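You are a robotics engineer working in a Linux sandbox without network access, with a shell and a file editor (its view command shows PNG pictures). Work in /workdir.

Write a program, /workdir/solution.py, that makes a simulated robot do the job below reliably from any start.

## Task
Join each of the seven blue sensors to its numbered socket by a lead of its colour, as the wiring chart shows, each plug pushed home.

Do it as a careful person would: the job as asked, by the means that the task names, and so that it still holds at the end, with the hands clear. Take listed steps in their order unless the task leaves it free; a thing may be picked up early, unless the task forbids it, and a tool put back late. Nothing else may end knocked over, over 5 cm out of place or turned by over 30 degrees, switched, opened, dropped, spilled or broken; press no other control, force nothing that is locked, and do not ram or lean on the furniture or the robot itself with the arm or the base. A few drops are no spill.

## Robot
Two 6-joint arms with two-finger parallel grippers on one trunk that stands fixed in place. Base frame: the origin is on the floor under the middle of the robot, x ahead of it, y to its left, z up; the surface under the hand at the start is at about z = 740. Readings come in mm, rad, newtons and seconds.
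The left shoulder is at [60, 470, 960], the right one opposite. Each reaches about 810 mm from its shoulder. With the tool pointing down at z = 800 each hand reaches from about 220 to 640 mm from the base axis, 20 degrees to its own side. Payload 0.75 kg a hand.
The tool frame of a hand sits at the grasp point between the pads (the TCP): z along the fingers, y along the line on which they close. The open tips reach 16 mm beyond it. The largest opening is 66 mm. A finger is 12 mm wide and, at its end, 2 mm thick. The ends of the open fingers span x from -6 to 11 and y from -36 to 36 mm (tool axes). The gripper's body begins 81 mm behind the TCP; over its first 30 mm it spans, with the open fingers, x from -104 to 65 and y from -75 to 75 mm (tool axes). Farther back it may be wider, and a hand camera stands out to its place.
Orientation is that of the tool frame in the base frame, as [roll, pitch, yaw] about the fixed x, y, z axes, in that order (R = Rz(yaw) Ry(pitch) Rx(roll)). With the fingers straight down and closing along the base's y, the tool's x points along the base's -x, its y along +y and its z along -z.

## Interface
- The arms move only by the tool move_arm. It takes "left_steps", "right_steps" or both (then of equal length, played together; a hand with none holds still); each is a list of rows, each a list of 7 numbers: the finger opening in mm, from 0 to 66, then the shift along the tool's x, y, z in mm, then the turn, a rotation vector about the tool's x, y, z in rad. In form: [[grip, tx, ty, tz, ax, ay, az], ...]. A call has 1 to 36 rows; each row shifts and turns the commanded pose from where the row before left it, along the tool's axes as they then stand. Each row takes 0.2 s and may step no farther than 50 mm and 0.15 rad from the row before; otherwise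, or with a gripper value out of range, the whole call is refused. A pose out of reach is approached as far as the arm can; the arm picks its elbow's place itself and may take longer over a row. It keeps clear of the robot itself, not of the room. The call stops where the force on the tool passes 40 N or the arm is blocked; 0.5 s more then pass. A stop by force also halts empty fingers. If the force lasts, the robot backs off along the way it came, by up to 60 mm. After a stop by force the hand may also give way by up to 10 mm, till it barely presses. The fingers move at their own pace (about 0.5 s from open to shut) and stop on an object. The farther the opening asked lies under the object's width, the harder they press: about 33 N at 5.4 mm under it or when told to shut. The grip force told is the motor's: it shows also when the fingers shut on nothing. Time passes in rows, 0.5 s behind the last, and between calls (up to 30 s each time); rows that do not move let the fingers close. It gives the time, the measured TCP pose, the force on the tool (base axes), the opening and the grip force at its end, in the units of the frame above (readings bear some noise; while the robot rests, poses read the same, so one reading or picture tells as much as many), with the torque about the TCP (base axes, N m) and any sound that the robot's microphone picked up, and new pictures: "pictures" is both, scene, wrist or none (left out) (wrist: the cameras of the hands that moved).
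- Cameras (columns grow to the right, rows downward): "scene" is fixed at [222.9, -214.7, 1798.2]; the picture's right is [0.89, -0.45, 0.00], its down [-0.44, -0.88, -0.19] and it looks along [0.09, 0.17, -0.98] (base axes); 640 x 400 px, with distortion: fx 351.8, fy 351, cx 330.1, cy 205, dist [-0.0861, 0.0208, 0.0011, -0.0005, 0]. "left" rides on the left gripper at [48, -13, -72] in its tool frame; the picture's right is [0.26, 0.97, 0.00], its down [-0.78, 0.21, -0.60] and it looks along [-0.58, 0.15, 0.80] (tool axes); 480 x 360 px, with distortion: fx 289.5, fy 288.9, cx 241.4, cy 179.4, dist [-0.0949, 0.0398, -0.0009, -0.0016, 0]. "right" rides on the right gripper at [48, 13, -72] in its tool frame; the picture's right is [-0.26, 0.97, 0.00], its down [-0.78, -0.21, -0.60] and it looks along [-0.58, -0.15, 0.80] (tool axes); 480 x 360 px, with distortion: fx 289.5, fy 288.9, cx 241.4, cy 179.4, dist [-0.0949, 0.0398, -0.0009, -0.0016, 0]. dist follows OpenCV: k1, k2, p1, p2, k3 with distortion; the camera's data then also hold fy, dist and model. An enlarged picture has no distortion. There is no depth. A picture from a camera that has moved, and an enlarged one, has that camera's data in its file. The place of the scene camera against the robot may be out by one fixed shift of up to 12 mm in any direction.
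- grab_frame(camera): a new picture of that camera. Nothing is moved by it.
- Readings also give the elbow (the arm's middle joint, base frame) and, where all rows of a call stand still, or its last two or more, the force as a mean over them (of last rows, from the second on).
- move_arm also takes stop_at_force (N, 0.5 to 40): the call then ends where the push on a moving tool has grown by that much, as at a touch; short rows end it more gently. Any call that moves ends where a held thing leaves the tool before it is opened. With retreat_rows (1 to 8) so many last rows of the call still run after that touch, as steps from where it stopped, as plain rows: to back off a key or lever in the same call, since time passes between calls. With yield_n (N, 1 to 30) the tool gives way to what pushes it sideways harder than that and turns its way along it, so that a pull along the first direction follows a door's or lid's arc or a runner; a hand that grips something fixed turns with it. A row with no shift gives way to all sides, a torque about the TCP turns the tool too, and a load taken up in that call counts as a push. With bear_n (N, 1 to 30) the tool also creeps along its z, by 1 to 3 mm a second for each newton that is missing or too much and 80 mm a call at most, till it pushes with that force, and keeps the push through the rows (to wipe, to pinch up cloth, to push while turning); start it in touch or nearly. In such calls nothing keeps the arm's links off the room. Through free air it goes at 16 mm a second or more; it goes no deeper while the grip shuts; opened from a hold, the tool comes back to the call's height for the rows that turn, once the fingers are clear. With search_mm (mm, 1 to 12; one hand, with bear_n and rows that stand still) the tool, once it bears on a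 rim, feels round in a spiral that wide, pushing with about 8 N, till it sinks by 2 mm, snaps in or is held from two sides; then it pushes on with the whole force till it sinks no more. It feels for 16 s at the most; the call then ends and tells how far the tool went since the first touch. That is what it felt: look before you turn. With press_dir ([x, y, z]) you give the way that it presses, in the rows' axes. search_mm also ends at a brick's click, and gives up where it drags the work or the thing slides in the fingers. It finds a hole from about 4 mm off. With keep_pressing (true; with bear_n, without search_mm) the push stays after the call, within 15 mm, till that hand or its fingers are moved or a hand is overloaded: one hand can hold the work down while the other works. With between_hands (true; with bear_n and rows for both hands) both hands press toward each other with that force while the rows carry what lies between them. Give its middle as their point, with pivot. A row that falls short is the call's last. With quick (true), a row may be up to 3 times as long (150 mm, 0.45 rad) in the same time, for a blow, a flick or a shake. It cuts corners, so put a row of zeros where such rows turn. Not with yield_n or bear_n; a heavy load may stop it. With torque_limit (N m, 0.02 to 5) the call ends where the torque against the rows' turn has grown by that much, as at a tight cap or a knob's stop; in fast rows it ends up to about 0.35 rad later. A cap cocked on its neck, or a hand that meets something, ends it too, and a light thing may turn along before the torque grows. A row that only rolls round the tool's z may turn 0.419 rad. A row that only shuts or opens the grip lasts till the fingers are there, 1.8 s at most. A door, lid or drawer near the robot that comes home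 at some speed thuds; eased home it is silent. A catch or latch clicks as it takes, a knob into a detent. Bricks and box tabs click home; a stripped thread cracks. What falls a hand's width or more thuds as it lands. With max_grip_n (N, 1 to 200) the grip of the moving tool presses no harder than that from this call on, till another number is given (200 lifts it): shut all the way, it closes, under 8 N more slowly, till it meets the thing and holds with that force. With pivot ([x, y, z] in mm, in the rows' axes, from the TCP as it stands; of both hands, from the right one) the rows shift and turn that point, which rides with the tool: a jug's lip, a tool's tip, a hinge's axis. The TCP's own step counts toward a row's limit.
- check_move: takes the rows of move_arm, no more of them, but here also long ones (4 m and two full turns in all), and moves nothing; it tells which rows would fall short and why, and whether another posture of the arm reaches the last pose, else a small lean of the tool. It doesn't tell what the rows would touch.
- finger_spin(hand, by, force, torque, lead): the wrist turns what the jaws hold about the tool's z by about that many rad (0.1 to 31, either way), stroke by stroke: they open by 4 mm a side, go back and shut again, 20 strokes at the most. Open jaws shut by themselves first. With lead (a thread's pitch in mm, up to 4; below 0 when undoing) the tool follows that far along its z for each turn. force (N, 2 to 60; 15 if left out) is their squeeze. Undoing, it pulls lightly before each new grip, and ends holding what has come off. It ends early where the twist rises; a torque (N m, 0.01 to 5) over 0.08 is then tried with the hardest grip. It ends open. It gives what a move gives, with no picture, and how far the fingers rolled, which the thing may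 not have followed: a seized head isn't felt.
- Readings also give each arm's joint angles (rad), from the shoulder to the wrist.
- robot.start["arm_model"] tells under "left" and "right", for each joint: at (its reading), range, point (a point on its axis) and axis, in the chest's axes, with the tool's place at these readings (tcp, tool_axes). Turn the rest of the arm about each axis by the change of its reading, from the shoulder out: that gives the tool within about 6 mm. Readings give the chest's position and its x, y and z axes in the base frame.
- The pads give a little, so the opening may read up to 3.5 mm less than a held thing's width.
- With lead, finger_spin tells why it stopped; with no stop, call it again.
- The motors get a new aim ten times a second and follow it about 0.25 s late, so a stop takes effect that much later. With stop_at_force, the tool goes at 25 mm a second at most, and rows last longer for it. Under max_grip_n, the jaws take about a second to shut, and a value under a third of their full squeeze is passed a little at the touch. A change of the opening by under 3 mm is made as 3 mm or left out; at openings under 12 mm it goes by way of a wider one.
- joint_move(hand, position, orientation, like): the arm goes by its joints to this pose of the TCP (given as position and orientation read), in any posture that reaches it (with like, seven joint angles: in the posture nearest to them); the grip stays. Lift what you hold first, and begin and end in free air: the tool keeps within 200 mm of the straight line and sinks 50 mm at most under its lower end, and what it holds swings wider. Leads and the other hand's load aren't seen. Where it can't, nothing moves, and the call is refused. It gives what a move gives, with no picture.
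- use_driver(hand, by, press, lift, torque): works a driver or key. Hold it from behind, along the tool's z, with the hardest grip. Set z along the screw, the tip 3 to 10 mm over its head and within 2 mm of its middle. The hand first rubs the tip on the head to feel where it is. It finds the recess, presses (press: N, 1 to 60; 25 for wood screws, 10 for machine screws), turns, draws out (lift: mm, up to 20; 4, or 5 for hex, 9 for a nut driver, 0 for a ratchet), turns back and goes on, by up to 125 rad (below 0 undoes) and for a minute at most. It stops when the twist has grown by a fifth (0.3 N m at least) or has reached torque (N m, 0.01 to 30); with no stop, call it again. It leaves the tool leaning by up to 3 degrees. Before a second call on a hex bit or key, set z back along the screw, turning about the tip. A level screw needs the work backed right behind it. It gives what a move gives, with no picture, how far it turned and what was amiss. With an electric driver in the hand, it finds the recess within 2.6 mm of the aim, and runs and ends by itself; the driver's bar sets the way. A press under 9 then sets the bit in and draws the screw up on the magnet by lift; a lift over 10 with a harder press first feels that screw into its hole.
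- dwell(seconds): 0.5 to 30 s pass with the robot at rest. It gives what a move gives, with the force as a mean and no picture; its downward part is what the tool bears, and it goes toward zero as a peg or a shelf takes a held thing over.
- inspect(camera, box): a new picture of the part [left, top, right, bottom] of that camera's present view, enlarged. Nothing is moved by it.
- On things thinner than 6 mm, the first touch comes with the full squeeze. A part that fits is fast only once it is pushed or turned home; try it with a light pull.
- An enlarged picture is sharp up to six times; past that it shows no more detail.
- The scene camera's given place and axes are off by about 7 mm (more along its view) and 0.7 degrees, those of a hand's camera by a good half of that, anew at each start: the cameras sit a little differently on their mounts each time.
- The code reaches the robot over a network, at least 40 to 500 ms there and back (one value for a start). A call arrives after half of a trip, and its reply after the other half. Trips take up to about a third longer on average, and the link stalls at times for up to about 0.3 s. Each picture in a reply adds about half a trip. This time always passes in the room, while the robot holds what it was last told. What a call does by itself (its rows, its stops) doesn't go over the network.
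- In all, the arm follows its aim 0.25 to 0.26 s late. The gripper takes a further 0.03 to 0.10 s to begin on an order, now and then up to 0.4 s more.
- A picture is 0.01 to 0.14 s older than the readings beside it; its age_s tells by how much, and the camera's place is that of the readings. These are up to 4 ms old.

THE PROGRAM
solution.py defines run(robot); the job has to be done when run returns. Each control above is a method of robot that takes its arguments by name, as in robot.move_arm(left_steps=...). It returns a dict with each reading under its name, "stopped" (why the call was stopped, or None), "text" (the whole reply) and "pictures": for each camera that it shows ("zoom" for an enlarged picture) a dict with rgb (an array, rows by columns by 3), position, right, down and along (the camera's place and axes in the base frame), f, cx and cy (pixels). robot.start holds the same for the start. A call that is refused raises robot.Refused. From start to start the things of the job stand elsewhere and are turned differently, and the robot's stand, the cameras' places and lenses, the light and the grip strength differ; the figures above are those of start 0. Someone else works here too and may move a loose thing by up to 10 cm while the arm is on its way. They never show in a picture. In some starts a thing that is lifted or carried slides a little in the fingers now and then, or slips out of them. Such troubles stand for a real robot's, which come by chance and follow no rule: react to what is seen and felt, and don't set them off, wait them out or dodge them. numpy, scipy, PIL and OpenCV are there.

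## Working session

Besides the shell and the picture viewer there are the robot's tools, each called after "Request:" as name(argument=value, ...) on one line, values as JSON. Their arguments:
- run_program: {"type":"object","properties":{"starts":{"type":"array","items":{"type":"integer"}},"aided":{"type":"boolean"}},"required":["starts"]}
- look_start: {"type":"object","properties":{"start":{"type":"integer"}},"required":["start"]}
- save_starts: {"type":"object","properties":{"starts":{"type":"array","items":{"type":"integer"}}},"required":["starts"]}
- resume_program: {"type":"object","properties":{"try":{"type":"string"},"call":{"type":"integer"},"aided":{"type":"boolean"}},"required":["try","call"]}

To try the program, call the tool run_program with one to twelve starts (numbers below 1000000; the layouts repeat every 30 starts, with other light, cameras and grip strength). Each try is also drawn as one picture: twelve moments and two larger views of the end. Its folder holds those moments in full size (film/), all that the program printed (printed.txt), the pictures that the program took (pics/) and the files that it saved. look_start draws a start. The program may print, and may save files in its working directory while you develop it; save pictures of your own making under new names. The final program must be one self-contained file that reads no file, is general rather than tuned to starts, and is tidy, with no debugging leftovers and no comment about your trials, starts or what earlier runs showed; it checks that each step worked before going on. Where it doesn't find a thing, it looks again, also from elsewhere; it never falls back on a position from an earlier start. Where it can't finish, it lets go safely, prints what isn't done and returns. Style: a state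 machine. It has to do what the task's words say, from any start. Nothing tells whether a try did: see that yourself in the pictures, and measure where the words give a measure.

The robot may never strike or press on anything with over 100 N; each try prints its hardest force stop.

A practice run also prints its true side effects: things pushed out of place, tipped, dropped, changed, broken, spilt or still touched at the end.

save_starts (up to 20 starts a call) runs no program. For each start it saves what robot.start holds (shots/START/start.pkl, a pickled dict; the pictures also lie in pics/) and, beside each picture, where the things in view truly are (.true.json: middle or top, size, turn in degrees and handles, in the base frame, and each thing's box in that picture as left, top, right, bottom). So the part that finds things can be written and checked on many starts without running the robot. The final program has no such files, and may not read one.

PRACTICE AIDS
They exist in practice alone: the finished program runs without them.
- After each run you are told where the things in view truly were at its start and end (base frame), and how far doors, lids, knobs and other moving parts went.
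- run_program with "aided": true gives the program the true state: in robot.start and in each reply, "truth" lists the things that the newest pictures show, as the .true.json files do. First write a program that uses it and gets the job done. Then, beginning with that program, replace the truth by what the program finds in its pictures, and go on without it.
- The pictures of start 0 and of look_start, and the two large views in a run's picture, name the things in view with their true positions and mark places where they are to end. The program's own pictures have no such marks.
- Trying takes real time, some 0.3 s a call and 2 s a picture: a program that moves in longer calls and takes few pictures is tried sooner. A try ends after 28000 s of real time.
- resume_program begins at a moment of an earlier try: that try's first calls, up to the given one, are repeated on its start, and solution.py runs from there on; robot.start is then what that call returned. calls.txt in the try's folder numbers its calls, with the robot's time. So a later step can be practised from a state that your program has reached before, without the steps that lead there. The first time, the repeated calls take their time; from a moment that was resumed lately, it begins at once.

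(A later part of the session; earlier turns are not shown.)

```bash
cd /workdir && sed -n 1,420p solution.py
```

```text
"""Joins seven sensors to their sockets with loose leads, as the wiring chart shows.

The panel and the chart are found and read in the pictures, and the arms are calibrated against the
panel. Then each lead is lifted till it hangs free, taken into both hands, and plugged in at both
ends. Job, at the end of the file, is the state machine. Lengths are in mm, angles in rad.
"""
import contextlib
import functools
import itertools

import cv2
import numpy as np
from scipy import ndimage
from scipy.optimize import least_squares, linear_sum_assignment
from scipy.spatial.transform import Rotation

HANDS = ("left", "right")
SIDE = {"left": -1, "right": 1}
UP = np.array([0.0, 0.0, 1.0])
TABLE = 740.0
DEGREE = np.pi / 180


def unit(v):
    v = np.asarray(v, float)
    return v / np.linalg.norm(v, axis=-1, keepdims=True)


def turn(rotvec):
    return cv2.Rodrigues(np.asarray(rotvec, float))[0]


def turn_of(R):
    return Rotation.from_matrix(R).as_rotvec()


def rot(axis, a):
    c, s = np.cos(a), np.sin(a)
    if axis == 0:
        return np.array([[1, 0, 0], [0, c, -s], [0, s, c]])
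    if axis == 1:
        return np.array([[c, 0, s], [0, 1, 0], [-s, 0, c]])
    return np.array([[c, -s, 0], [s, c, 0], [0, 0, 1]])


def heading(azimuth):
    return np.array([np.cos(azimuth), np.sin(azimuth), 0.0])


def onto(a, b):
    """The least rotation that turns one direction into another."""
    axis = np.cross(a, b)
    return turn(axis / np.sinc(np.arccos(np.clip(a @ b, -1, 1)) / np.pi))


def leaning(azimuth, lean, side=1):
    """Tool axes with the fingers leaning from straight down toward an azimuth.
    With side 1 the hand camera is on the underside, with -1 on the upper side."""
    h = heading(azimuth)
    z = np.sin(lean) * h - np.cos(lean) * UP
    x = -side * (np.cos(lean) * h + np.sin(lean) * UP)
    return np.stack([x, np.cross(z, x), z], 1)


# ---------------------------------------------------------------- arm kinematics

UPPER_ARM = np.array([60.0, 0.0, 300.0])
FOREARM = 300.0
HAND_LENGTH = 199.7
TOOL_AT_ZERO = np.array([[0, 0, 1.0], [0, 1, 0], [-1, 0, 0]])
JOINT_LOW = np.array([-3.054, -1.815, 0.3, -3.054, -1.833, -3.054])
JOINT_HIGH = np.array([3.054, 1.222, 3.107, 3.054, 2.199, 3.054])


def shoulder(hand):
    return np.array([60.0, -470.0 * SIDE[hand], 960.0])


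def forward(hand, q):
    s = SIDE[hand]
    upper = rot(2, s * q[0]) @ rot(1, q[1])
    fore = upper @ rot(1, q[2] - np.pi / 2)
    R = fore @ rot(0, s * q[3]) @ rot(1, q[4]) @ rot(0, s * q[5]) @ TOOL_AT_ZERO
    return shoulder(hand) + upper @ UPPER_ARM + fore[:, 0] * FOREARM + R[:, 2] * HAND_LENGTH, R


def inverse(hand, p, R, bend=1):
    """Joint angles for a tool pose (bend: sign of the wrist's pitch), or None."""
    s = SIDE[hand]
    w = p - R[:, 2] * HAND_LENGTH - shoulder(hand)
    length, crook = np.linalg.norm(UPPER_ARM), np.arctan2(UPPER_ARM[0], UPPER_ARM[2])
    c = (w @ w - length ** 2 - FOREARM ** 2) / (2 * length * FOREARM)
    if abs(c) > 1:
        return None
    e = np.arccos(c)
    waist = np.arctan2(w[1], w[0])
    lift = np.arctan2(np.hypot(w[0], w[1]), w[2]) - crook - np.arctan2(
        FOREARM * np.sin(e), length + FOREARM * np.cos(e))
    M = (rot(2, waist) @ rot(1, lift + e + crook - np.pi / 2)).T @ R @ TOOL_AT_ZERO.T
    return np.array([s * waist, lift, e + crook, s * np.arctan2(bend * M[1, 0], -bend * M[2, 0]),
                     bend * np.arccos(np.clip(M[0, 0], -1, 1)),
                     s * np.arctan2(bend * M[0, 1], bend * M[0, 2])])


# ---------------------------------------------------------------- cameras

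class View:
    """A picture with its camera: place p and axes R (right, down, along as columns)."""

    def __init__(self, picture):
        self.rgb = np.asarray(picture["rgb"])
        self.p = np.array(picture["position"], float)
        u, _, v = np.linalg.svd(np.stack([picture[k] for k in ("right", "down", "along")], 1))
        self.R = u @ v
        self.f = np.array([picture["f"], picture.get("fy", picture["f"])], float)
        self.c = np.array([picture["cx"], picture["cy"]], float)
        dist = picture.get("dist")
        self.dist = np.zeros(5) if dist is None else np.array(dist, float)
        self.size = np.array(self.rgb.shape[1::-1])

    def project(self, points, pose=None):
        p, R = pose or (self.p, self.R)
        d = (np.asarray(points, float) - p) @ R
        z = np.maximum(d[..., 2], 1.0)
        x, y = np.clip(d[..., 0] / z, -3, 3), np.clip(d[..., 1] / z, -3, 3)
        k1, k2, p1, p2, _ = self.dist
        r2 = np.minimum(x * x + y * y, 2.0)
        g = 1 + k1 * r2 + k2 * r2 * r2
        return np.stack([x * g + 2 * p1 * x * y + p2 * (r2 + 2 * x * x),
                         y * g + p1 * (r2 + 2 * y * y) + 2 * p2 * x * y], -1) * self.f + self.c

    def inside(self, pixels, margin=0):
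        return ((pixels >= margin) & (pixels <= self.size - 1 - margin)).all(-1)

    def sample(self, points, image=None):
        return sample(self.rgb if image is None else image, self.project(points))


def sample(image, pixels):
    """Bilinear samples of an image at an array of pixel positions."""
    flat = np.asarray(pixels, np.float32).reshape(-1, 2)
    grid = np.zeros(((len(flat) // 512 + 1) * 512, 2), np.float32)
    grid[:len(flat)] = flat
    out = cv2.remap(image, grid.reshape(-1, 512, 2), None, cv2.INTER_LINEAR,
                    borderMode=cv2.BORDER_REPLICATE)
    return out.reshape(len(grid), -1)[:len(flat)].reshape(pixels.shape[:-1] + image.shape[2:])


def nudged(pose, d):
    """A pose shifted by d[:3] and turned about its own place by d[3:]."""
    return pose[0] + d[:3], turn(d[3:]) @ pose[1]


def moved(pose, shift):
    return pose[0] + shift, pose[1]


def pose_change(a, b):
    return np.r_[b[0] - a[0], turn_of(b[1] @ a[1].T)]


# ---------------------------------------------------------------- the panel

PITCH, ROW_GAP = 44.0, 115.0
SOCKET_TOP, SENSOR_TOP = TABLE + 38.0, TABLE + 52.0
# Holes 0-6 are the sockets and 7-13 the sensors, each from left to right, about the panel's middle.
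HOLES = np.array([[(r - 0.5) * ROW_GAP, (3 - k) * PITCH, (SOCKET_TOP, SENSOR_TOP)[r]]
                  for r in (0, 1) for k in range(7)])


class Panel:
    def __init__(self, middle, yaw):
        self.p, self.R, self.yaw = np.array([middle[0], middle[1], 0.0]), rot(2, yaw), yaw
        self.holes = self.world(HOLES)

    def world(self, points):
        return np.asarray(points, float) @ self.R.T + self.p

    def local(self, points):
        return (np.asarray(points, float) - self.p) @ self.R

    def covers(self, point):
        return (abs(self.local(point)[:2]) < [80, 158]).all()

    def distance(self, points):
        points = self.local(points)
        return np.minimum(box_distance(points, (-90, -158, 0), (-38, 158, SOCKET_TOP)),
                          box_distance(points, (25, -152, 0), (77, 152, SENSOR_TOP)))


def spot_panel(view):
    """The panel's rough place, from its row of blue sensors, or None."""
    r, g, b = np.moveaxis(cv2.blur(view.rgb, (2, 2)).astype(np.float32), -1, 0)
    blue = ramp((b - r) / (b + r + 10), 0.25, 0.45) * (b > 1.25 * g)
    sensors = HOLES[7:, None]
    on = (sensors + [[10, -10, 0], [10, 10, 0], [-7, -10, 0], [-7, 10, 0]]).reshape(-1, 3)
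    off = np.vstack([sensors[:, 0] + [-23, 0, 0], sensors[:, 0] + [42, 0, 0], HOLES[:7]])
    ends = sensors[[0, 6]] + [[[10, 44, 0]], [[10, -44, 0]]]
    best = 0.45, None
    middles = lattice(np.array([480.0, 0, 0]), np.eye(3)[:2], (180, 300), (5, 5))
    for yaw in np.radians([0, -6, 6, -12, 12]):
        def share(points):
            return view.sample(middles[:, None] + points.reshape(-1, 3) @ rot(2, yaw).T, blue).mean(1)

        scores = share(on) - share(off) - 0.1 * share(ends)
        if scores.max() > best[0]:
            best = scores.max(), Panel(middles[scores.argmax()], yaw)
    return best[1]


def fit_pose(view, spread, points, pixels, normals=None, noise=0.3, start=None):
    """Robust correction of a camera's pose from image points (or edge points with their
    normals), under a prior covariance. Returns it with its covariance and the residuals."""
    prior, pose = np.linalg.inv(spread), (view.p, view.R)
    d = np.zeros(6) if start is None else start.copy()
    steps = np.diag([0.01] * 3 + [1e-5] * 3)

    def residual(x):
        r = view.project(points, nudged(pose, x)) - pixels
        return r.ravel() if normals is None else (r * normals).sum(1)

    for round_ in range(8):
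        r = residual(d)
        J = np.stack([(residual(d + s) - r) / s.sum() for s in steps], 1)
        scale = max(2.5 * noise, np.median(abs(r)) * (3 if round_ < 5 else 0))
        w = 1 / (1 + (r / scale) ** 2) ** 2 / noise ** 2
        H = prior + J.T @ (J * w[:, None])
        d -= np.linalg.solve(H, prior @ d + J.T @ (w * r))
    return d, np.linalg.inv(H), residual(d)


# The white labels by the holes: row, two opposite corners about the hole, and the way they face.
LABELS = ((0, (-27.95, -10.0, 0.0), (-12.95, 10.0, 0.0), UP),
          (1, (-30.5, -17.15, 0.0), (-15.5, 17.15, 0.0), UP),
          (1, (-34.35, -16.1, -21.0), (-34.35, 16.1, -5.9), np.array([-1.0, 0.0, 0.0])))
RIM_RADIUS = 4.8


def panel_marks():
    """Points on the labels' edges and the holes' rims, each with its outward direction, the way its
    face looks, and whether it is on a rim."""
    marks = []
    for row, low, high, facing in LABELS:
        middle, half = np.add(low, high) / 2, np.subtract(high, low) / 2
        u, v = np.diag(half)[half > 0]
        for hole in HOLES[7 * row:7 * row + 7]:
            for out, along in ((u, v), (-u, v), (v, u), (-v, u)):
                marks += [(hole + middle + out + t * along, unit(out), facing, 0) for t in (-0.7, -0.25, 0.25, 0.7)]
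    for hole in HOLES:
        marks += [(hole + RIM_RADIUS * heading(a), heading(a), UP, 1) for a in np.arange(12) * np.pi / 6]
    return [np.array(column) for column in zip(*marks)]


class PanelFit:
    """Finds the correction of a camera's pose that lays the panel's labels and rims on a picture."""

    MARKS = panel_marks()

    def __init__(self, view, panel, spread):
        self.view, self.spread, self.pitch = view, spread, np.r_[PITCH * panel.R[:, 1], 0, 0, 0]
        points, outward, facing, rim = self.MARKS
        points, outward, facing = panel.world(points), outward @ panel.R.T, facing @ panel.R.T
        sight = unit(view.p - points)
        shown = (((sight * facing).sum(1) > 0.12) & (sight @ view.R[:, 2] < -0.6)
                 & view.inside(view.project(points), -0.12 * view.f[0]))
        self.points, self.outward, self.rim = points[shown], outward[shown], rim[shown] > 0
        self.tangents = np.cross(facing, outward)[shown]
        red = view.rgb[..., 0].astype(np.float32)
        self.image = np.sqrt(cv2.GaussianBlur(red, (0, 0), 0.6) + 4)

    def pixels(self, d, points):
        return self.view.project(points, nudged((self.view.p, self.view.R), d))

    def guesses(self, count=4):
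        """Corrections, well apart, at which the labels lie on bright patches."""
        edge, step = ~self.rim, min(self.view.f[0] / 100, 4.5)
        root = np.linalg.cholesky(self.spread)
        points = self.points[edge][::2]
        here = self.pixels(np.zeros(6), points)
        flow = np.stack([self.pixels(1e-3 * d, points) - here for d in root.T], -1) / 1e-3
        weights = np.where(self.view.inside(here, -20), 1.0, 0.05)
        _, gains, ways = np.linalg.svd((flow * weights[:, None, None]).reshape(-1, 6), full_matrices=False)
        steps = step / gains[:3] * np.linalg.norm(weights)
        tries = lattice(np.zeros(6), ways[:3], [3.5] * 3, np.maximum(steps, 0.1))
        tries = tries[np.linalg.norm(tries, axis=1) < 3.8]
        soft = cv2.GaussianBlur(self.image, (0, 0), 0.5 * step)
        apart = self.pixels(np.zeros(6), points + 3.5 * self.outward[edge][::2]) - here
        scores = []
        for some in np.array_split(tries, 1 + len(tries) // 2000):
            at = here + (some @ flow.reshape(-1, 6).T).reshape(len(some), -1, 2)
            contrast = np.clip(sample(soft, at - apart) - sample(soft, at + apart), -3, 3)
            scores.append((contrast * self.view.inside(at)).sum(1) - (some ** 2).sum(1))
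        scores, found = np.concatenate(scores), []
        while len(found) < count and np.isfinite(scores.max()):
            best = tries[scores.argmax()]
            found.append(root @ best)
            scores[np.linalg.norm((tries - best) @ ways[:3].T / steps, axis=1) < 4] = -np.inf
        return found

    def edges(self, d, reach):
        """The marks that are found within a reach (px) of their places: points, pixels and normals."""
        pixels = self.pixels(d, self.points)
        across = self.pixels(d, self.points + self.outward) - pixels
        normals = unit(self.pixels(d, self.points + self.tangents) - pixels)[:, ::-1] * [1, -1]
        per_mm = (across * normals).sum(1)
        normals, per_mm = normals * np.sign(per_mm)[:, None], abs(per_mm)
        offsets = np.arange(-reach, reach + 0.1, 0.5)

        def look(shift):
            return sample(self.image, pixels[:, None] + (offsets + np.c_[shift])[..., None] * normals[:, None])

        wide = np.maximum(per_mm, 1.3)
        ridge = look(0.0) - (look(-wide) + look(wide)) / 2
        edge = look(-0.8) - look(0.8) - np.maximum(look(2 * wide) - look(0.8), 0)
        found, height = edge_offsets(np.where(self.rim[:, None], 2.5 * ridge, edge), offsets)
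        found -= 0.33 * ~self.rim  # white spills over its edge
        good = (height > 0.8) & self.view.inside(pixels, 4)
        return self.points[good], (pixels + found[:, None] * normals)[good], normals[good]

    def refine(self, d):
        """The correction, its covariance and how many marks bear it out."""
        for reach in (7, 5, 3, 2, 2):
            points, pixels, normals = self.edges(d, reach)
            if len(points) < 20:
                return d, self.spread, 0
            d, left_over, r = fit_pose(self.view, self.spread, points, pixels, normals, 0.2 + 0.1 * reach, d)
        return d, left_over, int((abs(r) < 0.5).sum())

    def best(self):
        if (~self.rim).sum() < 20:
            return np.zeros(6), self.spread, 0

        def strain(d):
            return d @ np.linalg.solve(self.spread, d)

        def merit(fit):
            return fit[2] - strain(fit[0])

        best = max(map(self.refine, self.guesses()), key=merit)
        neighbours = [d for d in (best[0] - self.pitch, best[0] + self.pitch) if strain(d) < 40]
        return max([best, *map(self.refine, neighbours)], key=merit)


def fit_panel(view, panel):
    """Refines a panel's place on a scene picture. Returns it with the camera's corrected pose and
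    the number of marks that bear them out."""
    lever = view.p - panel.p
    ways = np.array([[-1, 0, 0, 0, 0, 0], [0, -1, 0, 0, 0, 0], [lever[1], -lever[0], 0, 0, 0, -1]], float)
    cameras = np.diag(np.r_[6, 6, 10, 0.01, 0.01, 0.01] ** 2)
    d = PanelFit(view, panel, cameras + ways.T @ np.diag(np.square([5, 5, 0.04])) @ ways).best()[0]
    own = np.diag(np.square([100, 100, 0.04]))
    change = own @ ways @ np.linalg.solve(cameras + ways.T @ own @ ways, d)
    panel = Panel(panel.p[:2] + change[:2], panel.yaw + change[2])
    d, _, count = PanelFit(view, panel, cameras).refine(d - change @ ways)
    return panel, nudged((view.p, view.R), d), count


class Calibration:
    """Kalman filter for what the readings don't tell. The world is tied to the panel; the state
    is the base's place in it, and for each arm six joint offsets and its camera's mounting."""

    ARM = np.r_[np.radians([0.5, 0.5, 0.7, 2.2, 2.2, 2.8]), [3.5] * 3, np.radians([0.35] * 3)]
    BASE = np.r_[12.0, 12.0, 2.5, np.radians([0.15, 0.15, 0.8])]
    PLAY = np.r_[[0.6] * 3, np.radians([0.2] * 3)]

    def __init__(self):
        self.x = np.zeros(30)
        self.P = np.diag(np.r_[self.BASE, self.ARM, self.ARM] ** 2)

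    def part(self, hand, x=None):
        x = self.x if x is None else x
        return x[:6], x[6 + 12 * HANDS.index(hand):][:12]

    def tool(self, hand, q, x=None):
        """True tool pose at these joint readings."""
        base, arm = self.part(hand, x)
        p, R = forward(hand, q + arm[:6])
        B = turn(base[3:])
        return B @ (p - BENCH_MIDDLE) + BENCH_MIDDLE + base[:3], B @ R

    def joints(self, hand, p, R, bend=1):
        """Joint readings at which the tool has this true pose, or None."""
        base, arm = self.part(hand)
        B = turn(base[3:])
        q = inverse(hand, B.T @ (p - base[:3] - BENCH_MIDDLE) + BENCH_MIDDLE, B.T @ R, bend)
        return None if q is None else q - arm[:6]

    def camera(self, hand, q, mount, x=None):
        arm = self.part(hand, x)[1]
        p, R = self.tool(hand, q, x)
        at, axes = nudged(mount, arm[6:])
        return p + R @ at, R @ axes

    def spread(self, hand, q, mount):
        pose = self.camera(hand, q, mount)
        J = np.stack([pose_change(pose, self.camera(hand, q, mount, self.x + s)) / 1e-4
                      for s in 1e-4 * np.eye(30)], 1)
        return J, J @ self.P @ J.T + np.diag(self.PLAY ** 2)

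    def learn(self, J, spread, d, left_over):
        gain = self.P @ J.T @ np.linalg.inv(spread)
        self.x = self.x + gain @ d
        self.P = self.P - gain @ (spread - left_over) @ gain.T
        self.P = (self.P + self.P.T) / 2


BENCH_MIDDLE = np.array([450.0, 0.0, TABLE])


# ---------------------------------------------------------------- plugs

COLOURS = ("yellow", "orange", "black")
# A plug's outline: (distance from its tip, radius) of tip, nut, body, shoulder and sleeve.
TIP_END, NUT_END, BODY_END, PLUG_END = 10.5, 21.6, 40.4, 51.5
OUTLINE = (((1.5, 3.8), (8.5, 3.8)), ((TIP_END, 7.3), (NUT_END, 7.3)),
           ((23.5, 6.92), (BODY_END, 6.92)), ((BODY_END, 6.92), (44.3, 3.97)),
           ((44.3, 3.97), (PLUG_END, 3.1)))
PLUG_LEVEL = TABLE + 7.2
```

```bash
cd /workdir && cp solution.py old/final_072.py && md5sum solution.py
```

```text
e40e181caa3dd34eaf3a68664fc5e0c5  solution.py
```

Request:
run_program(starts=[400,401,402,403,404,405,406,407,408,409,410,411])

```text
start 400: the program ran to its end; ended at 1313 s after 761 calls; force stops 0; side effects: none; picture: runs/072_start400/film.png
truly, at the start (base frame, mm): yellow sensor lead middle [276.0, 285.0, 743.0]; yellow plug middle [252.0, 171.0, 747.0], turned -3.0 degrees; yellow plug middle [293.0, 170.0, 747.0], turned 179.0 degrees; yellow sensor lead middle [319.0, -397.0, 743.0]; yellow plug middle [257.0, -297.0, 747.0], turned -160.0 degrees; yellow plug middle [294.0, -283.0, 747.0], turned 23.0 degrees; orange sensor lead middle [344.0, 238.0, 743.0]; orange plug middle [332.0, 122.0, 747.0], turned 3.0 degrees; orange plug middle [372.0, 125.0, 747.0], turned -175.0 degrees; black sensor lead middle [340.0, -477.0, 745.0]; black plug middle [375.0, -368.0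, 747.0], turned 154.0 degrees; black plug middle [415.0, -385.0, 747.0], turned 150.0 degrees; orange sensor lead middle [429.0, 243.0, 743.0]; orange plug middle [407.0, 129.0, 747.0], turned -2.0 degrees; orange plug middle [447.0, 129.0, 747.0], turned 180.0 degrees; black sensor lead middle [588.0, 234.0, 743.0]
truly, at the end (base frame, mm): yellow sensor lead middle [407.0, 8.0, 897.0]; yellow plug middle [370.0, -56.0, 797.0], turned 81.0 degrees; yellow plug middle [485.0, 32.0, 811.0], turned -76.0 degrees; yellow sensor lead middle [441.0, -168.0, 894.0]; yellow plug middle [485.0, -232.0, 811.0], turned 86.0 degrees; yellow plug middle [369.0, -189.0, 797.0], turned 41.0 degrees; orange sensor lead middle [435.0, -113.0, 909.0]; orange plug middle [369.0, -144.0, 797.0], turned 60.0 degrees; orange plug middle [485.0, -56.0, 811.0], turned 134.0 degrees; black sensor lead middle [456.0, -20.0, 890.0]; black plug middle [485.0, -100.0, 811.0], turned 73.0 degrees; black plug middle [370.0, -12.0, 797.0], turned 71.0 degrees; orange sensor lead middle [433.0, -199.0, 910.0]; orange plug middle [369.0, -232.0, 797.0], turned 61.0 degrees; orange plug middle [485.0, -144.0, 811.0], turned 133.0 degrees; black sensor lead middle [440.0, -122.0, 904.0]

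start 401: the program ran to its end; ended at 1637 s after 785 calls; force stops 0; side effects: none; picture: runs/072_start401/film.png
truly, at the start (base frame, mm): yellow sensor lead middle [216.0, 297.0, 743.0]; yellow plug middle [194.0, 188.0, 747.0], turned 2.0 degrees; yellow plug middle [245.0, 179.0, 747.0], turned 8.0 degrees; yellow sensor lead middle [345.0, -431.0, 745.0]; yellow plug middle [357.0, -313.0, 748.0], turned -149.0 degrees; orange sensor lead middle [263.0, 303.0, 746.0]; orange plug middle [315.0, 200.0, 747.0], turned -145.0 degrees; orange plug middle [346.0, 222.0, 747.0], turned -144.0 degrees; black sensor lead middle [343.0, -418.0, 746.0]; black plug middle [389.0, -309.0, 747.0], turned -29.0 degrees; black plug middle [424.0, -336.0, 747.0], turned -35.0 degrees; orange sensor lead middle [436.0, 300.0, 743.0]; orange plug middle [407.0, 188.0, 747.0], turned -6.0 degrees; orange plug middle [447.0, 185.0, 747.0], turned 176.0 degrees; black sensor lead middle [567.0, 333.0, 743.0]; black plug middle [494.0, 244.0, 747.0], turned -31.0 degrees
truly, at the end (base frame, mm): yellow sensor lead middle [431.0, -147.0, 907.0]; yellow plug middle [485.0, -182.0, 811.0], turned -17.0 degrees; yellow plug middle [369.0, -138.0, 797.0], turned -161.0 degrees; yellow sensor lead middle [431.0, 57.0, 912.0]; yellow plug middle [369.0, 82.0, 797.0], turned -86.0 degrees; yellow plug middle [485.0, 38.0, 811.0], turned -132.0 degrees; orange sensor lead middle [428.0, -146.0, 911.0]; orange plug middle [485.0, -94.0, 811.0], turned -23.0 degrees; orange plug middle [369.0, -182.0, 797.0], turned -135.0 degrees; black sensor lead middle [438.0, -78.0, 908.0]; black plug middle [485.0, -138.0, 811.0], turned 180.0 degrees; black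 plug middle [370.0, -50.0, 797.0], turned 36.0 degrees; orange sensor lead middle [428.0, -59.0, 910.0]; orange plug middle [485.0, -6.0, 811.0], turned -32.0 degrees; orange plug middle [369.0, -94.0, 797.0], turned -108.0 degrees; black sensor lead middle [436.0, 8.0, 908.0]

start 402: the program ran to its end; ended at 1439 s after 786 calls; force stops 0; side effects: none; picture: runs/072_start402/film.png
truly, at the start (base frame, mm): yellow sensor lead middle [291.0, 247.0, 743.0]; yellow plug middle [273.0, 133.0, 747.0], turned 0.0 degrees; yellow plug middle [313.0, 133.0, 747.0], turned -178.0 degrees; yellow sensor lead middle [339.0, -409.0, 743.0]; yellow plug middle [333.0, -292.0, 747.0], turned 172.0 degrees; yellow plug middle [372.0, -297.0, 747.0], turned -6.0 degrees; orange sensor lead middle [351.0, 340.0, 743.0]; orange plug middle [366.0, 225.0, 747.0], turned 16.0 degrees; orange plug middle [404.0, 237.0, 747.0], turned -162.0 degrees; black sensor lead middle [454.0, -398.0, 743.0]; black plug middle [426.0, -285.0, 747.0], turned -177.0 degrees; black plug middle [466.0, -282.0, 747.0], turned 5.0 degrees; orange sensor lead middle [478.0, 318.0, 743.0]; orange plug middle [462.0, 204.0, 747.0], turned 1.0 degrees; orange plug middle [502.0, 205.0, 747.0], turned -178.0 degrees; black sensor lead middle [607.0, 287.0, 743.0]
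truly, at the end (base frame, mm): yellow sensor lead middle [478.0, -148.0, 910.0]; yellow plug middle [535.0, -182.0, 811.0], turned -25.0 degrees; yellow plug middle [419.0, -138.0, 797.0], turned -123.0 degrees; yellow sensor lead middle [487.0, 48.0, 909.0]; yellow plug middle [535.0, 82.0, 811.0], turned 21.0 degrees; yellow plug middle [419.0, -6.0, 797.0], turned 124.0 degrees; orange sensor lead middle [477.0, -154.0, 910.0]; orange plug middle [535.0, -94.0, 811.0], turned -47.0 degrees; orange plug middle [419.0, -182.0, 797.0], turned -101.0 degrees; black sensor lead middle [496.0, 35.0, 891.0]; black plug middle [535.0, -50.0, 811.0], turned 85.0 degrees; black plug middle [419.0, 38.0, 797.0], turned 73.0 degrees; orange sensor lead middle [487.0, -67.0, 908.0]; orange plug middle [419.0, -94.0, 797.0], turned 82.0 degrees; orange plug middle [535.0, -6.0, 811.0], turned 127.0 degrees; black sensor lead middle [474.0, -87.0, 909.0]

start 403: the program ran to its end; ended at 1392 s after 824 calls; force stops 0; side effects: none; picture: runs/072_start403/film.png
truly, at the start (base frame, mm): yellow sensor lead middle [303.0, 279.0, 742.0]; yellow plug middle [344.0, 171.0, 747.0], turned 29.0 degrees; yellow plug middle [376.0, 188.0, 747.0], turned 32.0 degrees; yellow sensor lead middle [344.0, -419.0, 743.0]; yellow plug middle [330.0, -304.0, 747.0], turned 176.0 degrees; yellow plug middle [370.0, -306.0, 747.0], turned -2.0 degrees; orange sensor lead middle [328.0, 199.0, 744.0]; orange plug middle [349.0, 89.0, 747.0], turned -157.0 degrees; orange plug middle [388.0, 96.0, 747.0], turned -158.0 degrees; black sensor lead middle [350.0, -306.0, 745.0]; black plug middle [350.0, -192.0, 747.0], turned 171.0 degrees; black plug middle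 [390.0, -198.0, 747.0], turned 171.0 degrees; orange sensor lead middle [538.0, 302.0, 743.0]; orange plug middle [503.0, 191.0, 747.0], turned -9.0 degrees; orange plug middle [542.0, 186.0, 747.0], turned 173.0 degrees; black sensor lead middle [656.0, 272.0, 743.0]
truly, at the end (base frame, mm): yellow sensor lead middle [530.0, -151.0, 912.0]; yellow plug middle [469.0, -138.0, 797.0], turned 74.0 degrees; yellow plug middle [585.0, -182.0, 811.0], turned 133.0 degrees; yellow sensor lead middle [545.0, 17.0, 903.0]; yellow plug middle [585.0, 82.0, 811.0], turned 22.0 degrees; yellow plug middle [469.0, -6.0, 797.0], turned 123.0 degrees; orange sensor lead middle [510.0, -12.0, 831.0]; orange plug middle [585.0, -6.0, 811.0], turned 64.0 degrees; orange plug middle [469.0, -94.0, 797.0], turned 132.0 degrees; black sensor lead middle [547.0, 29.0, 896.0]; black plug middle [470.0, 38.0, 797.0], turned -126.0 degrees; black plug middle [585.0, -51.0, 811.0], turned 74.0 degrees; orange sensor lead middle [532.0, -150.0, 910.0]; orange plug middle [469.0, -182.0, 797.0], turned 94.0 degrees; orange plug middle [585.0, -94.0, 811.0], turned 126.0 degrees; black sensor lead middle [535.0, -77.0, 907.0]

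start 404: the program ran to its end; ended at 1557 s after 743 calls; force stops 0; side effects: none; picture: runs/072_start404/film.png
truly, at the start (base frame, mm): yellow sensor lead middle [297.0, 299.0, 749.0]; yellow plug middle [271.0, 188.0, 747.0], turned 176.0 degrees; yellow plug middle [311.0, 185.0, 747.0], turned 175.0 degrees; yellow sensor lead middle [289.0, -327.0, 745.0]; yellow plug middle [288.0, -215.0, 748.0], turned -35.0 degrees; yellow plug middle [333.0, -223.0, 747.0], turned 154.0 degrees; orange sensor lead middle [314.0, 368.0, 743.0]; orange plug middle [328.0, 253.0, 747.0], turned -157.0 degrees; orange plug middle [367.0, 264.0, 747.0], turned -162.0 degrees; black sensor lead middle [408.0, -281.0, 743.0]; black plug middle [421.0, -166.0, 747.0], turned 167.0 degrees; black plug middle [459.0, -176.0, 747.0], turned -17.0 degrees; orange sensor lead middle [432.0, 381.0, 743.0]; orange plug middle [410.0, 268.0, 747.0], turned -2.0 degrees; orange plug middle [450.0, 267.0, 747.0], turned -180.0 degrees; black sensor lead middle [534.0, 416.0, 743.0]
truly, at the end (base frame, mm): yellow sensor lead middle [448.0, -89.0, 824.0]; yellow sensor lead middle [487.0, 119.0, 906.0]; yellow plug middle [535.0, 182.0, 811.0], turned 25.0 degrees; yellow plug middle [419.0, 94.0, 797.0], turned 108.0 degrees; orange sensor lead middle [504.0, 8.0, 884.0]; orange plug middle [535.0, 94.0, 811.0], turned -89.0 degrees; orange plug middle [419.0, 6.0, 797.0], turned -48.0 degrees; black sensor lead middle [448.0, -34.0, 847.0]; black plug middle [420.0, 50.0, 797.0], turned -96.0 degrees; black plug middle [535.0, -38.0, 811.0], turned 98.0 degrees; orange sensor lead middle [494.0, -65.0, 901.0]; orange plug middle [535.0, 6.0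, 811.0], turned 134.0 degrees; black sensor lead middle [464.0, 62.0, 900.0]; black plug middle [535.0, 50.0, 811.0], turned -68.0 degrees; black plug middle [420.0, 138.0, 797.0], turned -76.0 degrees; yellow sensor lead middle [477.0, 178.0, 911.0]

start 405: the program ran to its end; ended at 1516 s after 831 calls; force stops 0; side effects: none; picture: runs/072_start405/film.png
truly, at the start (base frame, mm): yellow sensor lead middle [339.0, 270.0, 743.0]; yellow plug middle [345.0, 155.0, 747.0], turned 12.0 degrees; yellow plug middle [384.0, 164.0, 747.0], turned -166.0 degrees; yellow sensor lead middle [367.0, -383.0, 743.0]; yellow plug middle [344.0, -269.0, 747.0], turned -180.0 degrees; yellow plug middle [384.0, -268.0, 747.0], turned 2.0 degrees; orange sensor lead middle [417.0, 251.0, 745.0]; orange plug middle [416.0, 137.0, 749.0], turned 53.0 degrees; orange plug middle [458.0, 149.0, 747.0], turned -153.0 degrees; black sensor lead middle [505.0, -500.0, 743.0]; black plug middle [481.0, -386.0, 747.0], turned -179.0 degrees; black plug middle [521.0, -385.0, 747.0], turned 3.0 degrees; orange sensor lead middle [533.0, 251.0, 743.0]; orange plug middle [512.0, 139.0, 747.0], turned -2.0 degrees; orange plug middle [550.0, 135.0, 747.0], turned -177.0 degrees; black sensor lead middle [678.0, 227.0, 743.0]
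truly, at the end (base frame, mm): yellow sensor lead middle [534.0, 33.0, 906.0]; yellow plug middle [585.0, -12.0, 811.0], turned -29.0 degrees; yellow plug middle [469.0, 32.0, 797.0], turned -114.0 degrees; yellow sensor lead middle [538.0, -165.0, 893.0]; yellow plug middle [469.0, -188.0, 797.0], turned -115.0 degrees; yellow plug middle [585.0, -232.0, 811.0], turned 88.0 degrees; orange sensor lead middle [525.0, -189.0, 911.0]; orange plug middle [585.0, -144.0, 811.0], turned -20.0 degrees; orange plug middle [469.0, -232.0, 797.0], turned -104.0 degrees; black sensor lead middle [552.0, -15.0, 889.0]; black plug middle [585.0, -100.0, 811.0], turned 91.0 degrees; black plug middle [469.0, -12.0, 797.0], turned 65.0 degrees; orange sensor lead middle [533.0, -106.0, 910.0]; orange plug middle [469.0, -144.0, 797.0], turned 103.0 degrees; orange plug middle [585.0, -56.0, 811.0], turned 130.0 degrees; black sensor lead middle [541.0, -121.0, 904.0]

start 406: the program ran to its end; ended at 1394 s after 763 calls; force stops 0; side effects: none; picture: runs/072_start406/film.png
truly, at the start (base frame, mm): yellow sensor lead middle [345.0, 271.0, 743.0]; yellow plug middle [297.0, 180.0, 747.0], turned -41.0 degrees; yellow plug middle [328.0, 155.0, 747.0], turned -43.0 degrees; yellow sensor lead middle [306.0, -288.0, 743.0]; yellow plug middle [280.0, -174.0, 747.0], turned -178.0 degrees; yellow plug middle [320.0, -172.0, 747.0], turned 4.0 degrees; orange sensor lead middle [421.0, 380.0, 743.0]; orange plug middle [366.0, 278.0, 747.0], turned 163.0 degrees; orange plug middle [404.0, 265.0, 747.0], turned 162.0 degrees; black sensor lead middle [425.0, -329.0, 743.0]; black plug middle [416.0, -213.0, 747.0], turned 174.0 degrees;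 black plug middle [456.0, -216.0, 747.0], turned -5.0 degrees; orange sensor lead middle [488.0, 341.0, 743.0]; orange plug middle [458.0, 230.0, 747.0], turned -6.0 degrees; orange plug middle [497.0, 226.0, 747.0], turned 175.0 degrees; black sensor lead middle [617.0, 337.0, 743.0]
truly, at the end (base frame, mm): yellow sensor lead middle [453.0, -135.0, 831.0]; yellow plug middle [419.0, -88.0, 797.0], turned -104.0 degrees; yellow sensor lead middle [481.0, 86.0, 910.0]; yellow plug middle [535.0, 133.0, 811.0], turned 44.0 degrees; yellow plug middle [419.0, 44.0, 797.0], turned 103.0 degrees; orange sensor lead middle [458.0, 16.0, 900.0]; orange plug middle [419.0, -44.0, 797.0], turned 80.0 degrees; orange plug middle [535.0, 44.0, 811.0], turned -82.0 degrees; black sensor lead middle [476.0, 39.0, 910.0]; black plug middle [535.0, 0.0, 811.0], turned 44.0 degrees; black plug middle [419.0, 88.0, 797.0], turned 102.0 degrees; orange sensor lead middle [481.0, -98.0, 910.0]; orange plug middle [535.0, -44.0, 811.0], turned 134.0 degrees; black sensor lead middle [488.0, -25.0, 906.0]; black plug middle [420.0, 0.0, 797.0], turned 91.0 degrees; black plug middle [535.0, -88.0, 811.0], turned 132.0 degrees

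start 407: the program ran to its end; ended at 1395 s after 830 calls; force stops 0; side effects: none; picture: runs/072_start407/film.png
truly, at the start (base frame, mm): yellow sensor lead middle [334.0, 270.0, 743.0]; yellow plug middle [315.0, 156.0, 747.0], turned 0.0 degrees; yellow plug middle [355.0, 156.0, 747.0], turned -179.0 degrees; yellow sensor lead middle [439.0, -352.0, 750.0]; yellow plug middle [362.0, -266.0, 747.0], turned -150.0 degrees; yellow plug middle [396.0, -246.0, 747.0], turned 30.0 degrees; orange sensor lead middle [430.0, 271.0, 745.0]; orange plug middle [398.0, 163.0, 749.0], turned 38.0 degrees; orange plug middle [439.0, 161.0, 747.0], turned -170.0 degrees; black sensor lead middle [403.0, -442.0, 743.0]; black plug middle [427.0, -329.0, 747.0], turned 148.0 degrees; black plug middle [464.0, -343.0, 747.0], turned -21.0 degrees; orange sensor lead middle [525.0, 251.0, 743.0]; orange plug middle [505.0, 137.0, 747.0], turned 0.0 degrees; orange plug middle [545.0, 136.0, 747.0], turned -178.0 degrees; black sensor lead middle [591.0, 254.0, 743.0]
truly, at the end (base frame, mm): yellow sensor lead middle [523.0, -7.0, 910.0]; yellow plug middle [585.0, -12.0, 811.0], turned -58.0 degrees; yellow plug middle [470.0, 32.0, 797.0], turned -115.0 degrees; yellow sensor lead middle [534.0, -27.0, 909.0]; yellow plug middle [470.0, -56.0, 797.0], turned -109.0 degrees; yellow plug middle [585.0, 32.0, 811.0], turned -123.0 degrees; orange sensor lead middle [535.0, -200.0, 910.0]; orange plug middle [469.0, -232.0, 797.0], turned 49.0 degrees; orange plug middle [585.0, -144.0, 811.0], turned 134.0 degrees; black sensor lead middle [545.0, -116.0, 897.0]; black plug middle [469.0, -100.0, 797.0], turned 140.0 degrees; black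 plug middle [585.0, -188.0, 811.0], turned 42.0 degrees; orange sensor lead middle [533.0, -106.0, 910.0]; orange plug middle [469.0, -144.0, 797.0], turned 74.0 degrees; orange plug middle [585.0, -56.0, 811.0], turned 156.0 degrees; black sensor lead middle [537.0, -46.0, 909.0]

start 408: the program ran to its end; ended at 1447 s after 756 calls; force stops 0; side effects: none; picture: runs/072_start408/film.png
truly, at the start (base frame, mm): yellow sensor lead middle [382.0, 247.0, 743.0]; yellow plug middle [336.0, 141.0, 747.0], turned -15.0 degrees; yellow plug middle [375.0, 131.0, 747.0], turned 167.0 degrees; yellow sensor lead middle [374.0, -392.0, 743.0]; yellow plug middle [398.0, -279.0, 747.0], turned 157.0 degrees; yellow plug middle [435.0, -294.0, 747.0], turned -21.0 degrees; orange sensor lead middle [445.0, 304.0, 743.0]; orange plug middle [424.0, 191.0, 747.0], turned -2.0 degrees; orange plug middle [464.0, 190.0, 747.0], turned -180.0 degrees; black sensor lead middle [453.0, -433.0, 743.0]; black plug middle [487.0, -322.0, 747.0], turned 152.0 degrees; black plug middle [523.0, -340.0, 747.0], turned -26.0 degrees; orange sensor lead middle [559.0, 314.0, 743.0]; orange plug middle [507.0, 211.0, 747.0], turned -18.0 degrees; orange plug middle [545.0, 199.0, 747.0], turned 164.0 degrees; black sensor lead middle [660.0, 317.0, 743.0]
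truly, at the end (base frame, mm): yellow sensor lead middle [536.0, 19.0, 906.0]; yellow plug middle [469.0, -6.0, 797.0], turned 109.0 degrees; yellow plug middle [585.0, 82.0, 811.0], turned -85.0 degrees; yellow sensor lead middle [504.0, -199.0, 884.0]; yellow plug middle [469.0, -138.0, 797.0], turned -104.0 degrees; yellow plug middle [585.0, -182.0, 811.0], turned 83.0 degrees; orange sensor lead middle [531.0, -146.0, 911.0]; orange plug middle [469.0, -182.0, 797.0], turned 77.0 degrees; orange plug middle [585.0, -94.0, 811.0], turned 134.0 degrees; black sensor lead middle [501.0, -48.0, 845.0]; black plug middle [469.0, 37.0, 797.0], turned -86.0 degrees; black plug middle [585.0, -50.0, 811.0], turned 86.0 degrees; orange sensor lead middle [537.0, -66.0, 908.0]; orange plug middle [470.0, -94.0, 797.0], turned 79.0 degrees; orange plug middle [585.0, -7.0, 811.0], turned 123.0 degrees; black sensor lead middle [541.0, -70.0, 903.0]

start 409: the program ran to its end; ended at 1526 s after 818 calls; force stops 0; side effects: none; picture: runs/072_start409/film.png
truly, at the start (base frame, mm): yellow sensor lead middle [331.0, 176.0, 743.0]; yellow plug middle [307.0, 64.0, 747.0], turned -7.0 degrees; yellow plug middle [347.0, 60.0, 747.0], turned 174.0 degrees; yellow sensor lead middle [341.0, -476.0, 743.0]; yellow plug middle [345.0, -360.0, 747.0], turned 167.0 degrees; yellow plug middle [384.0, -369.0, 747.0], turned -12.0 degrees; orange sensor lead middle [369.0, 283.0, 743.0]; orange plug middle [365.0, 167.0, 747.0], turned 6.0 degrees; orange plug middle [405.0, 172.0, 747.0], turned -171.0 degrees; black sensor lead middle [476.0, -452.0, 743.0]; black plug middle [437.0, -342.0, 747.0], turned -171.0 degrees; black plug middle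 [476.0, -335.0, 747.0], turned 10.0 degrees; orange sensor lead middle [467.0, 227.0, 743.0]; orange plug middle [447.0, 113.0, 747.0], turned -1.0 degrees; orange plug middle [487.0, 113.0, 747.0], turned -179.0 degrees; black sensor lead middle [529.0, 275.0, 743.0]
truly, at the end (base frame, mm): yellow sensor lead middle [464.0, -34.0, 884.0]; yellow plug middle [419.0, 32.0, 797.0], turned 137.0 degrees; yellow plug middle [535.0, -12.0, 811.0], turned 67.0 degrees; yellow sensor lead middle [494.0, -159.0, 883.0]; yellow plug middle [535.0, -232.0, 811.0], turned 78.0 degrees; yellow plug middle [419.0, -188.0, 797.0], turned 35.0 degrees; orange sensor lead middle [485.0, -113.0, 908.0]; orange plug middle [419.0, -144.0, 797.0], turned 80.0 degrees; orange plug middle [535.0, -56.0, 811.0], turned 133.0 degrees; black sensor lead middle [450.0, -180.0, 847.0]; black plug middle [420.0, -100.0, 797.0], turned -113.0 degrees; black plug middle [535.0, -188.0, 811.0], turned 88.0 degrees; orange sensor lead middle [488.0, -205.0, 907.0]; orange plug middle [419.0, -232.0, 797.0], turned 99.0 degrees; orange plug middle [535.0, -144.0, 811.0], turned 117.0 degrees; black sensor lead middle [485.0, -35.0, 905.0]

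start 410: the program ran to its end; ended at 1418 s after 739 calls; force stops 0; side effects: none; picture: runs/072_start410/film.png
truly, at the start (base frame, mm): yellow sensor lead middle [390.0, 314.0, 743.0]; yellow plug middle [334.0, 212.0, 747.0], turned -20.0 degrees; yellow plug middle [372.0, 199.0, 747.0], turned 162.0 degrees; yellow sensor lead middle [319.0, -275.0, 743.0]; yellow plug middle [348.0, -162.0, 747.0], turned -25.0 degrees; yellow plug middle [385.0, -179.0, 747.0], turned -24.0 degrees; orange sensor lead middle [461.0, 332.0, 743.0]; orange plug middle [424.0, 222.0, 747.0], turned -10.0 degrees; orange plug middle [464.0, 216.0, 747.0], turned 172.0 degrees; black sensor lead middle [493.0, -379.0, 743.0]; black plug middle [431.0, -279.0, 747.0], turned -159.0 degrees; black plug middle [469.0, -267.0, 747.0], turned 22.0 degrees; orange sensor lead middle [524.0, 287.0, 743.0]; orange plug middle [508.0, 172.0, 747.0], turned 1.0 degrees; orange plug middle [548.0, 173.0, 747.0], turned -177.0 degrees; black sensor lead middle [669.0, 320.0, 743.0]
truly, at the end (base frame, mm): yellow sensor lead middle [501.0, 75.0, 819.0]; yellow plug middle [470.0, -5.0, 797.0], turned 106.0 degrees; yellow plug middle [585.0, 82.0, 811.0], turned -87.0 degrees; yellow sensor lead middle [529.0, -138.0, 909.0]; yellow plug middle [469.0, -138.0, 797.0], turned -103.0 degrees; yellow plug middle [585.0, -182.0, 811.0], turned 99.0 degrees; orange sensor lead middle [534.0, -62.0, 909.0]; orange plug middle [469.0, -94.0, 797.0], turned 77.0 degrees; orange plug middle [585.0, -6.0, 811.0], turned 125.0 degrees; black sensor lead middle [502.0, -43.0, 843.0]; black plug middle [469.0, 38.0, 797.0], turned -99.0 degrees; black plug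 middle [585.0, -50.0, 811.0], turned 73.0 degrees; orange sensor lead middle [527.0, -145.0, 911.0]; orange plug middle [585.0, -94.0, 811.0], turned -47.0 degrees; orange plug middle [469.0, -182.0, 797.0], turned -104.0 degrees; black sensor lead middle [541.0, -71.0, 904.0]

start 411: the program ran to its end; ended at 1764 s after 770 calls; force stops 6, the hardest at 40 N; side effects: none; picture: runs/072_start411/film.png
truly, at the start (base frame, mm): yellow sensor lead middle [272.0, 403.0, 744.0]; yellow plug middle [213.0, 306.0, 747.0], turned -18.0 degrees; yellow plug middle [259.0, 284.0, 748.0], turned 35.0 degrees; yellow sensor lead middle [321.0, -313.0, 743.0]; yellow plug middle [275.0, -207.0, 747.0], turned -167.0 degrees; yellow plug middle [313.0, -197.0, 747.0], turned 15.0 degrees; orange sensor lead middle [280.0, 276.0, 745.0]; orange plug middle [231.0, 176.0, 747.0], turned 16.0 degrees; orange plug middle [268.0, 192.0, 747.0], turned -156.0 degrees; black sensor lead middle [395.0, -312.0, 743.0]; black plug middle [391.0, -195.0, 747.0], turned 172.0 degrees; black plug middle [431.0, -201.0, 747.0], turned -7.0 degrees; orange sensor lead middle [323.0, 375.0, 745.0]; orange plug middle [361.0, 271.0, 747.0], turned 33.0 degrees; orange plug middle [402.0, 284.0, 747.0], turned 35.0 degrees; black sensor lead middle [426.0, 382.0, 743.0]
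truly, at the end (base frame, mm): yellow sensor lead middle [427.0, 120.0, 897.0]; yellow plug middle [485.0, 138.0, 811.0], turned -82.0 degrees; yellow plug middle [369.0, 182.0, 797.0], turned -72.0 degrees; yellow sensor lead middle [321.0, -313.0, 743.0]; yellow plug middle [275.0, -207.0, 747.0], turned -167.0 degrees; yellow plug middle [313.0, -197.0, 747.0], turned 15.0 degrees; orange sensor lead middle [508.0, -255.0, 752.0]; orange plug middle [510.0, -297.0, 754.0], turned -153.0 degrees; orange plug middle [413.0, -206.0, 747.0], turned 17.0 degrees; black sensor lead middle [430.0, 108.0, 908.0]; black plug middle [485.0, 50.0, 811.0], turned 24.0 degrees; black plug middle [369.0, 138.0, 797.0], turned 134.0 degrees; orange sensor lead middle [445.0, 21.0, 899.0]; orange plug middle [369.0, 6.0, 797.0], turned 105.0 degrees; orange plug middle [485.0, 95.0, 811.0], turned -100.0 degrees; black sensor lead middle [426.0, 382.0, 743.0]
take_hanging: the right arm can't reach there
take_hanging: the right arm can't reach there
take_hanging: the hanging plug isn't seen at rest
take_hanging: the hanging plug isn't seen at rest
take_hanging: the hanging plug isn't seen at rest
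take_hanging: the hanging plug isn't seen at rest
take_hanging: the right hand doesn't hold the lead
take_hanging: the right hand doesn't hold the lead
plug_sensor: the arm was stopped (stopped in row 8 (left hand): the force on the tool passed its limit at 40 N (the readings are from after the stop); the commanded pose is now the measured one)
hang_lead: the arm was stopped (stopped in row 34 (left hand): the force on the tool passed its limit at 40 N (the readings are from after the stop); the commanded pose is now the measured one)
hang_lead: the arm was stopped (stopped in row 13 (left hand): the force on the tool passed its limit at 40 N (the readings are from after the stop); the commanded pose is now the measured one)
hang_lead: the arm was stopped (stopped in row 13 (left hand): the force on the tool passed its limit at 40 N (the readings are from after the stop); the commanded pose is now the measured one)
hang_lead: the arm was stopped (stopped in row 13 (left hand): the force on the tool passed its limit at 40 N (the readings are from after the stop); the commanded pose is now the measured one)
hang_lead: the arm was stopped (stopped in row 14 (left hand): the force on the tool passed its limit at 40 N (the readings are from after the stop); the commanded pose is now the measured one)
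Not done: the leads of the sensors [5, 6, 7] from the left
```

View /workdir/runs/072_start411/film.png

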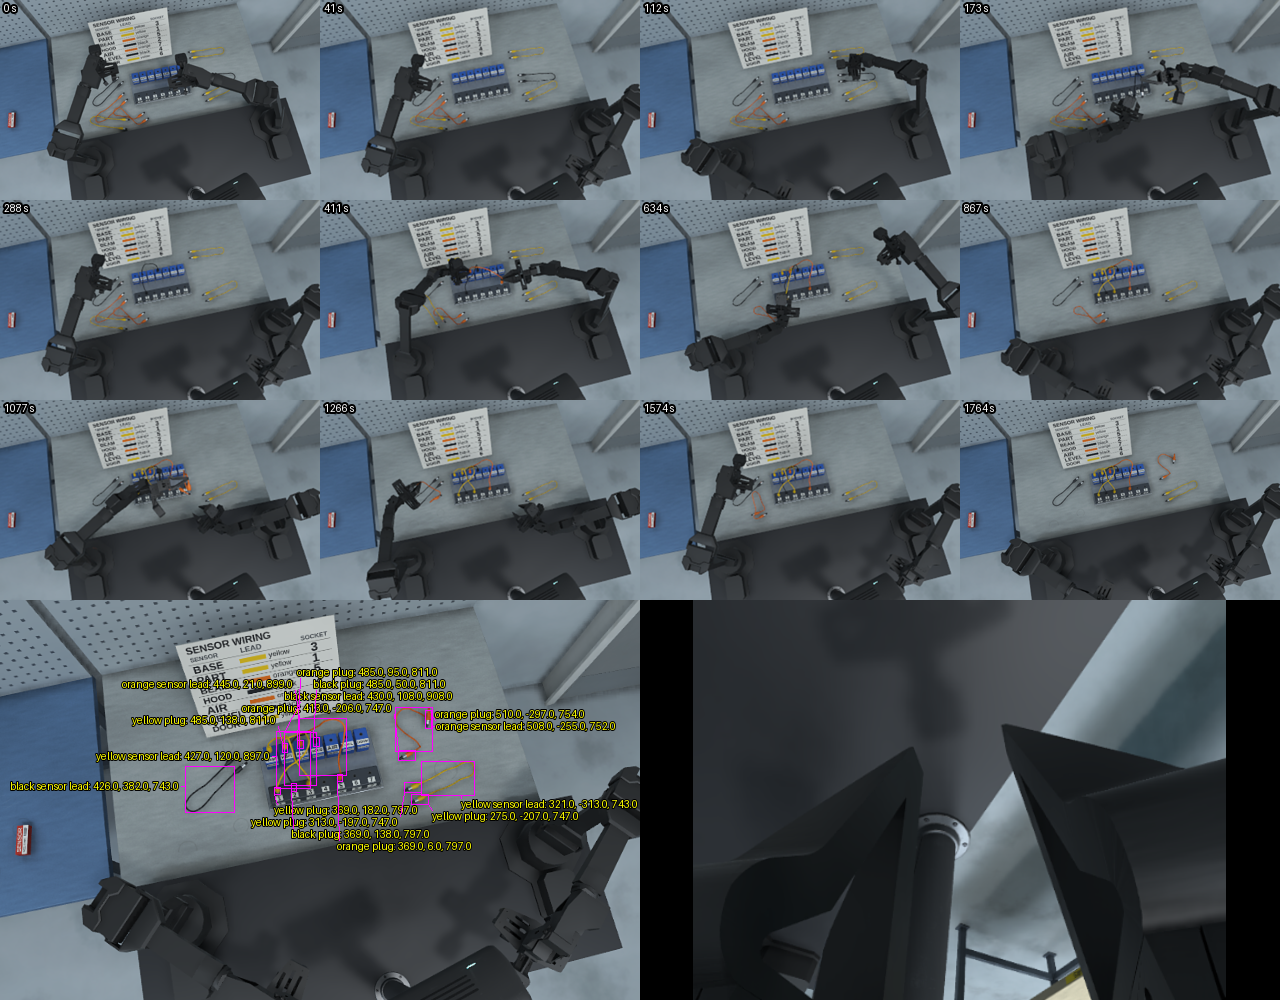

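```bash
cd /workdir && ls runs/072_start411 runs/072_start411/film; ls runs/072_start411/pics | wc -l; sed -n 1,5p runs/072_start411/calls.txt | cut -c1-200; wc -l src/*.py
```

```text
runs/072_start411:
calls.txt
film
film.png
pics
printed.txt
solution.py

runs/072_start411/film:
00_0s.png
01_41s.png
02_112s.png
03_173s.png
04_288s.png
05_411s.png
06_634s.png
07_867s.png
08_1077s.png
09_1266s.png
10_1574s.png
11_1764s.png
436
1 1.2 s joint_move
2 4.2 s joint_move
3 6.0 s joint_move
4 9.0 s joint_move
5 9.2 s grab_frame
   159 src/a_geom.py
   248 src/b_panel.py
   192 src/c_plug.py
   126 src/d_survey.py
   116 src/e_chart.py
   135 src/f_arm.py
   312 src/g_rig.py
    73 src/h_pick.py
   225 src/i_hole.py
   486 src/j_job.py
    62 src/z_dev.py
  2134 total
```

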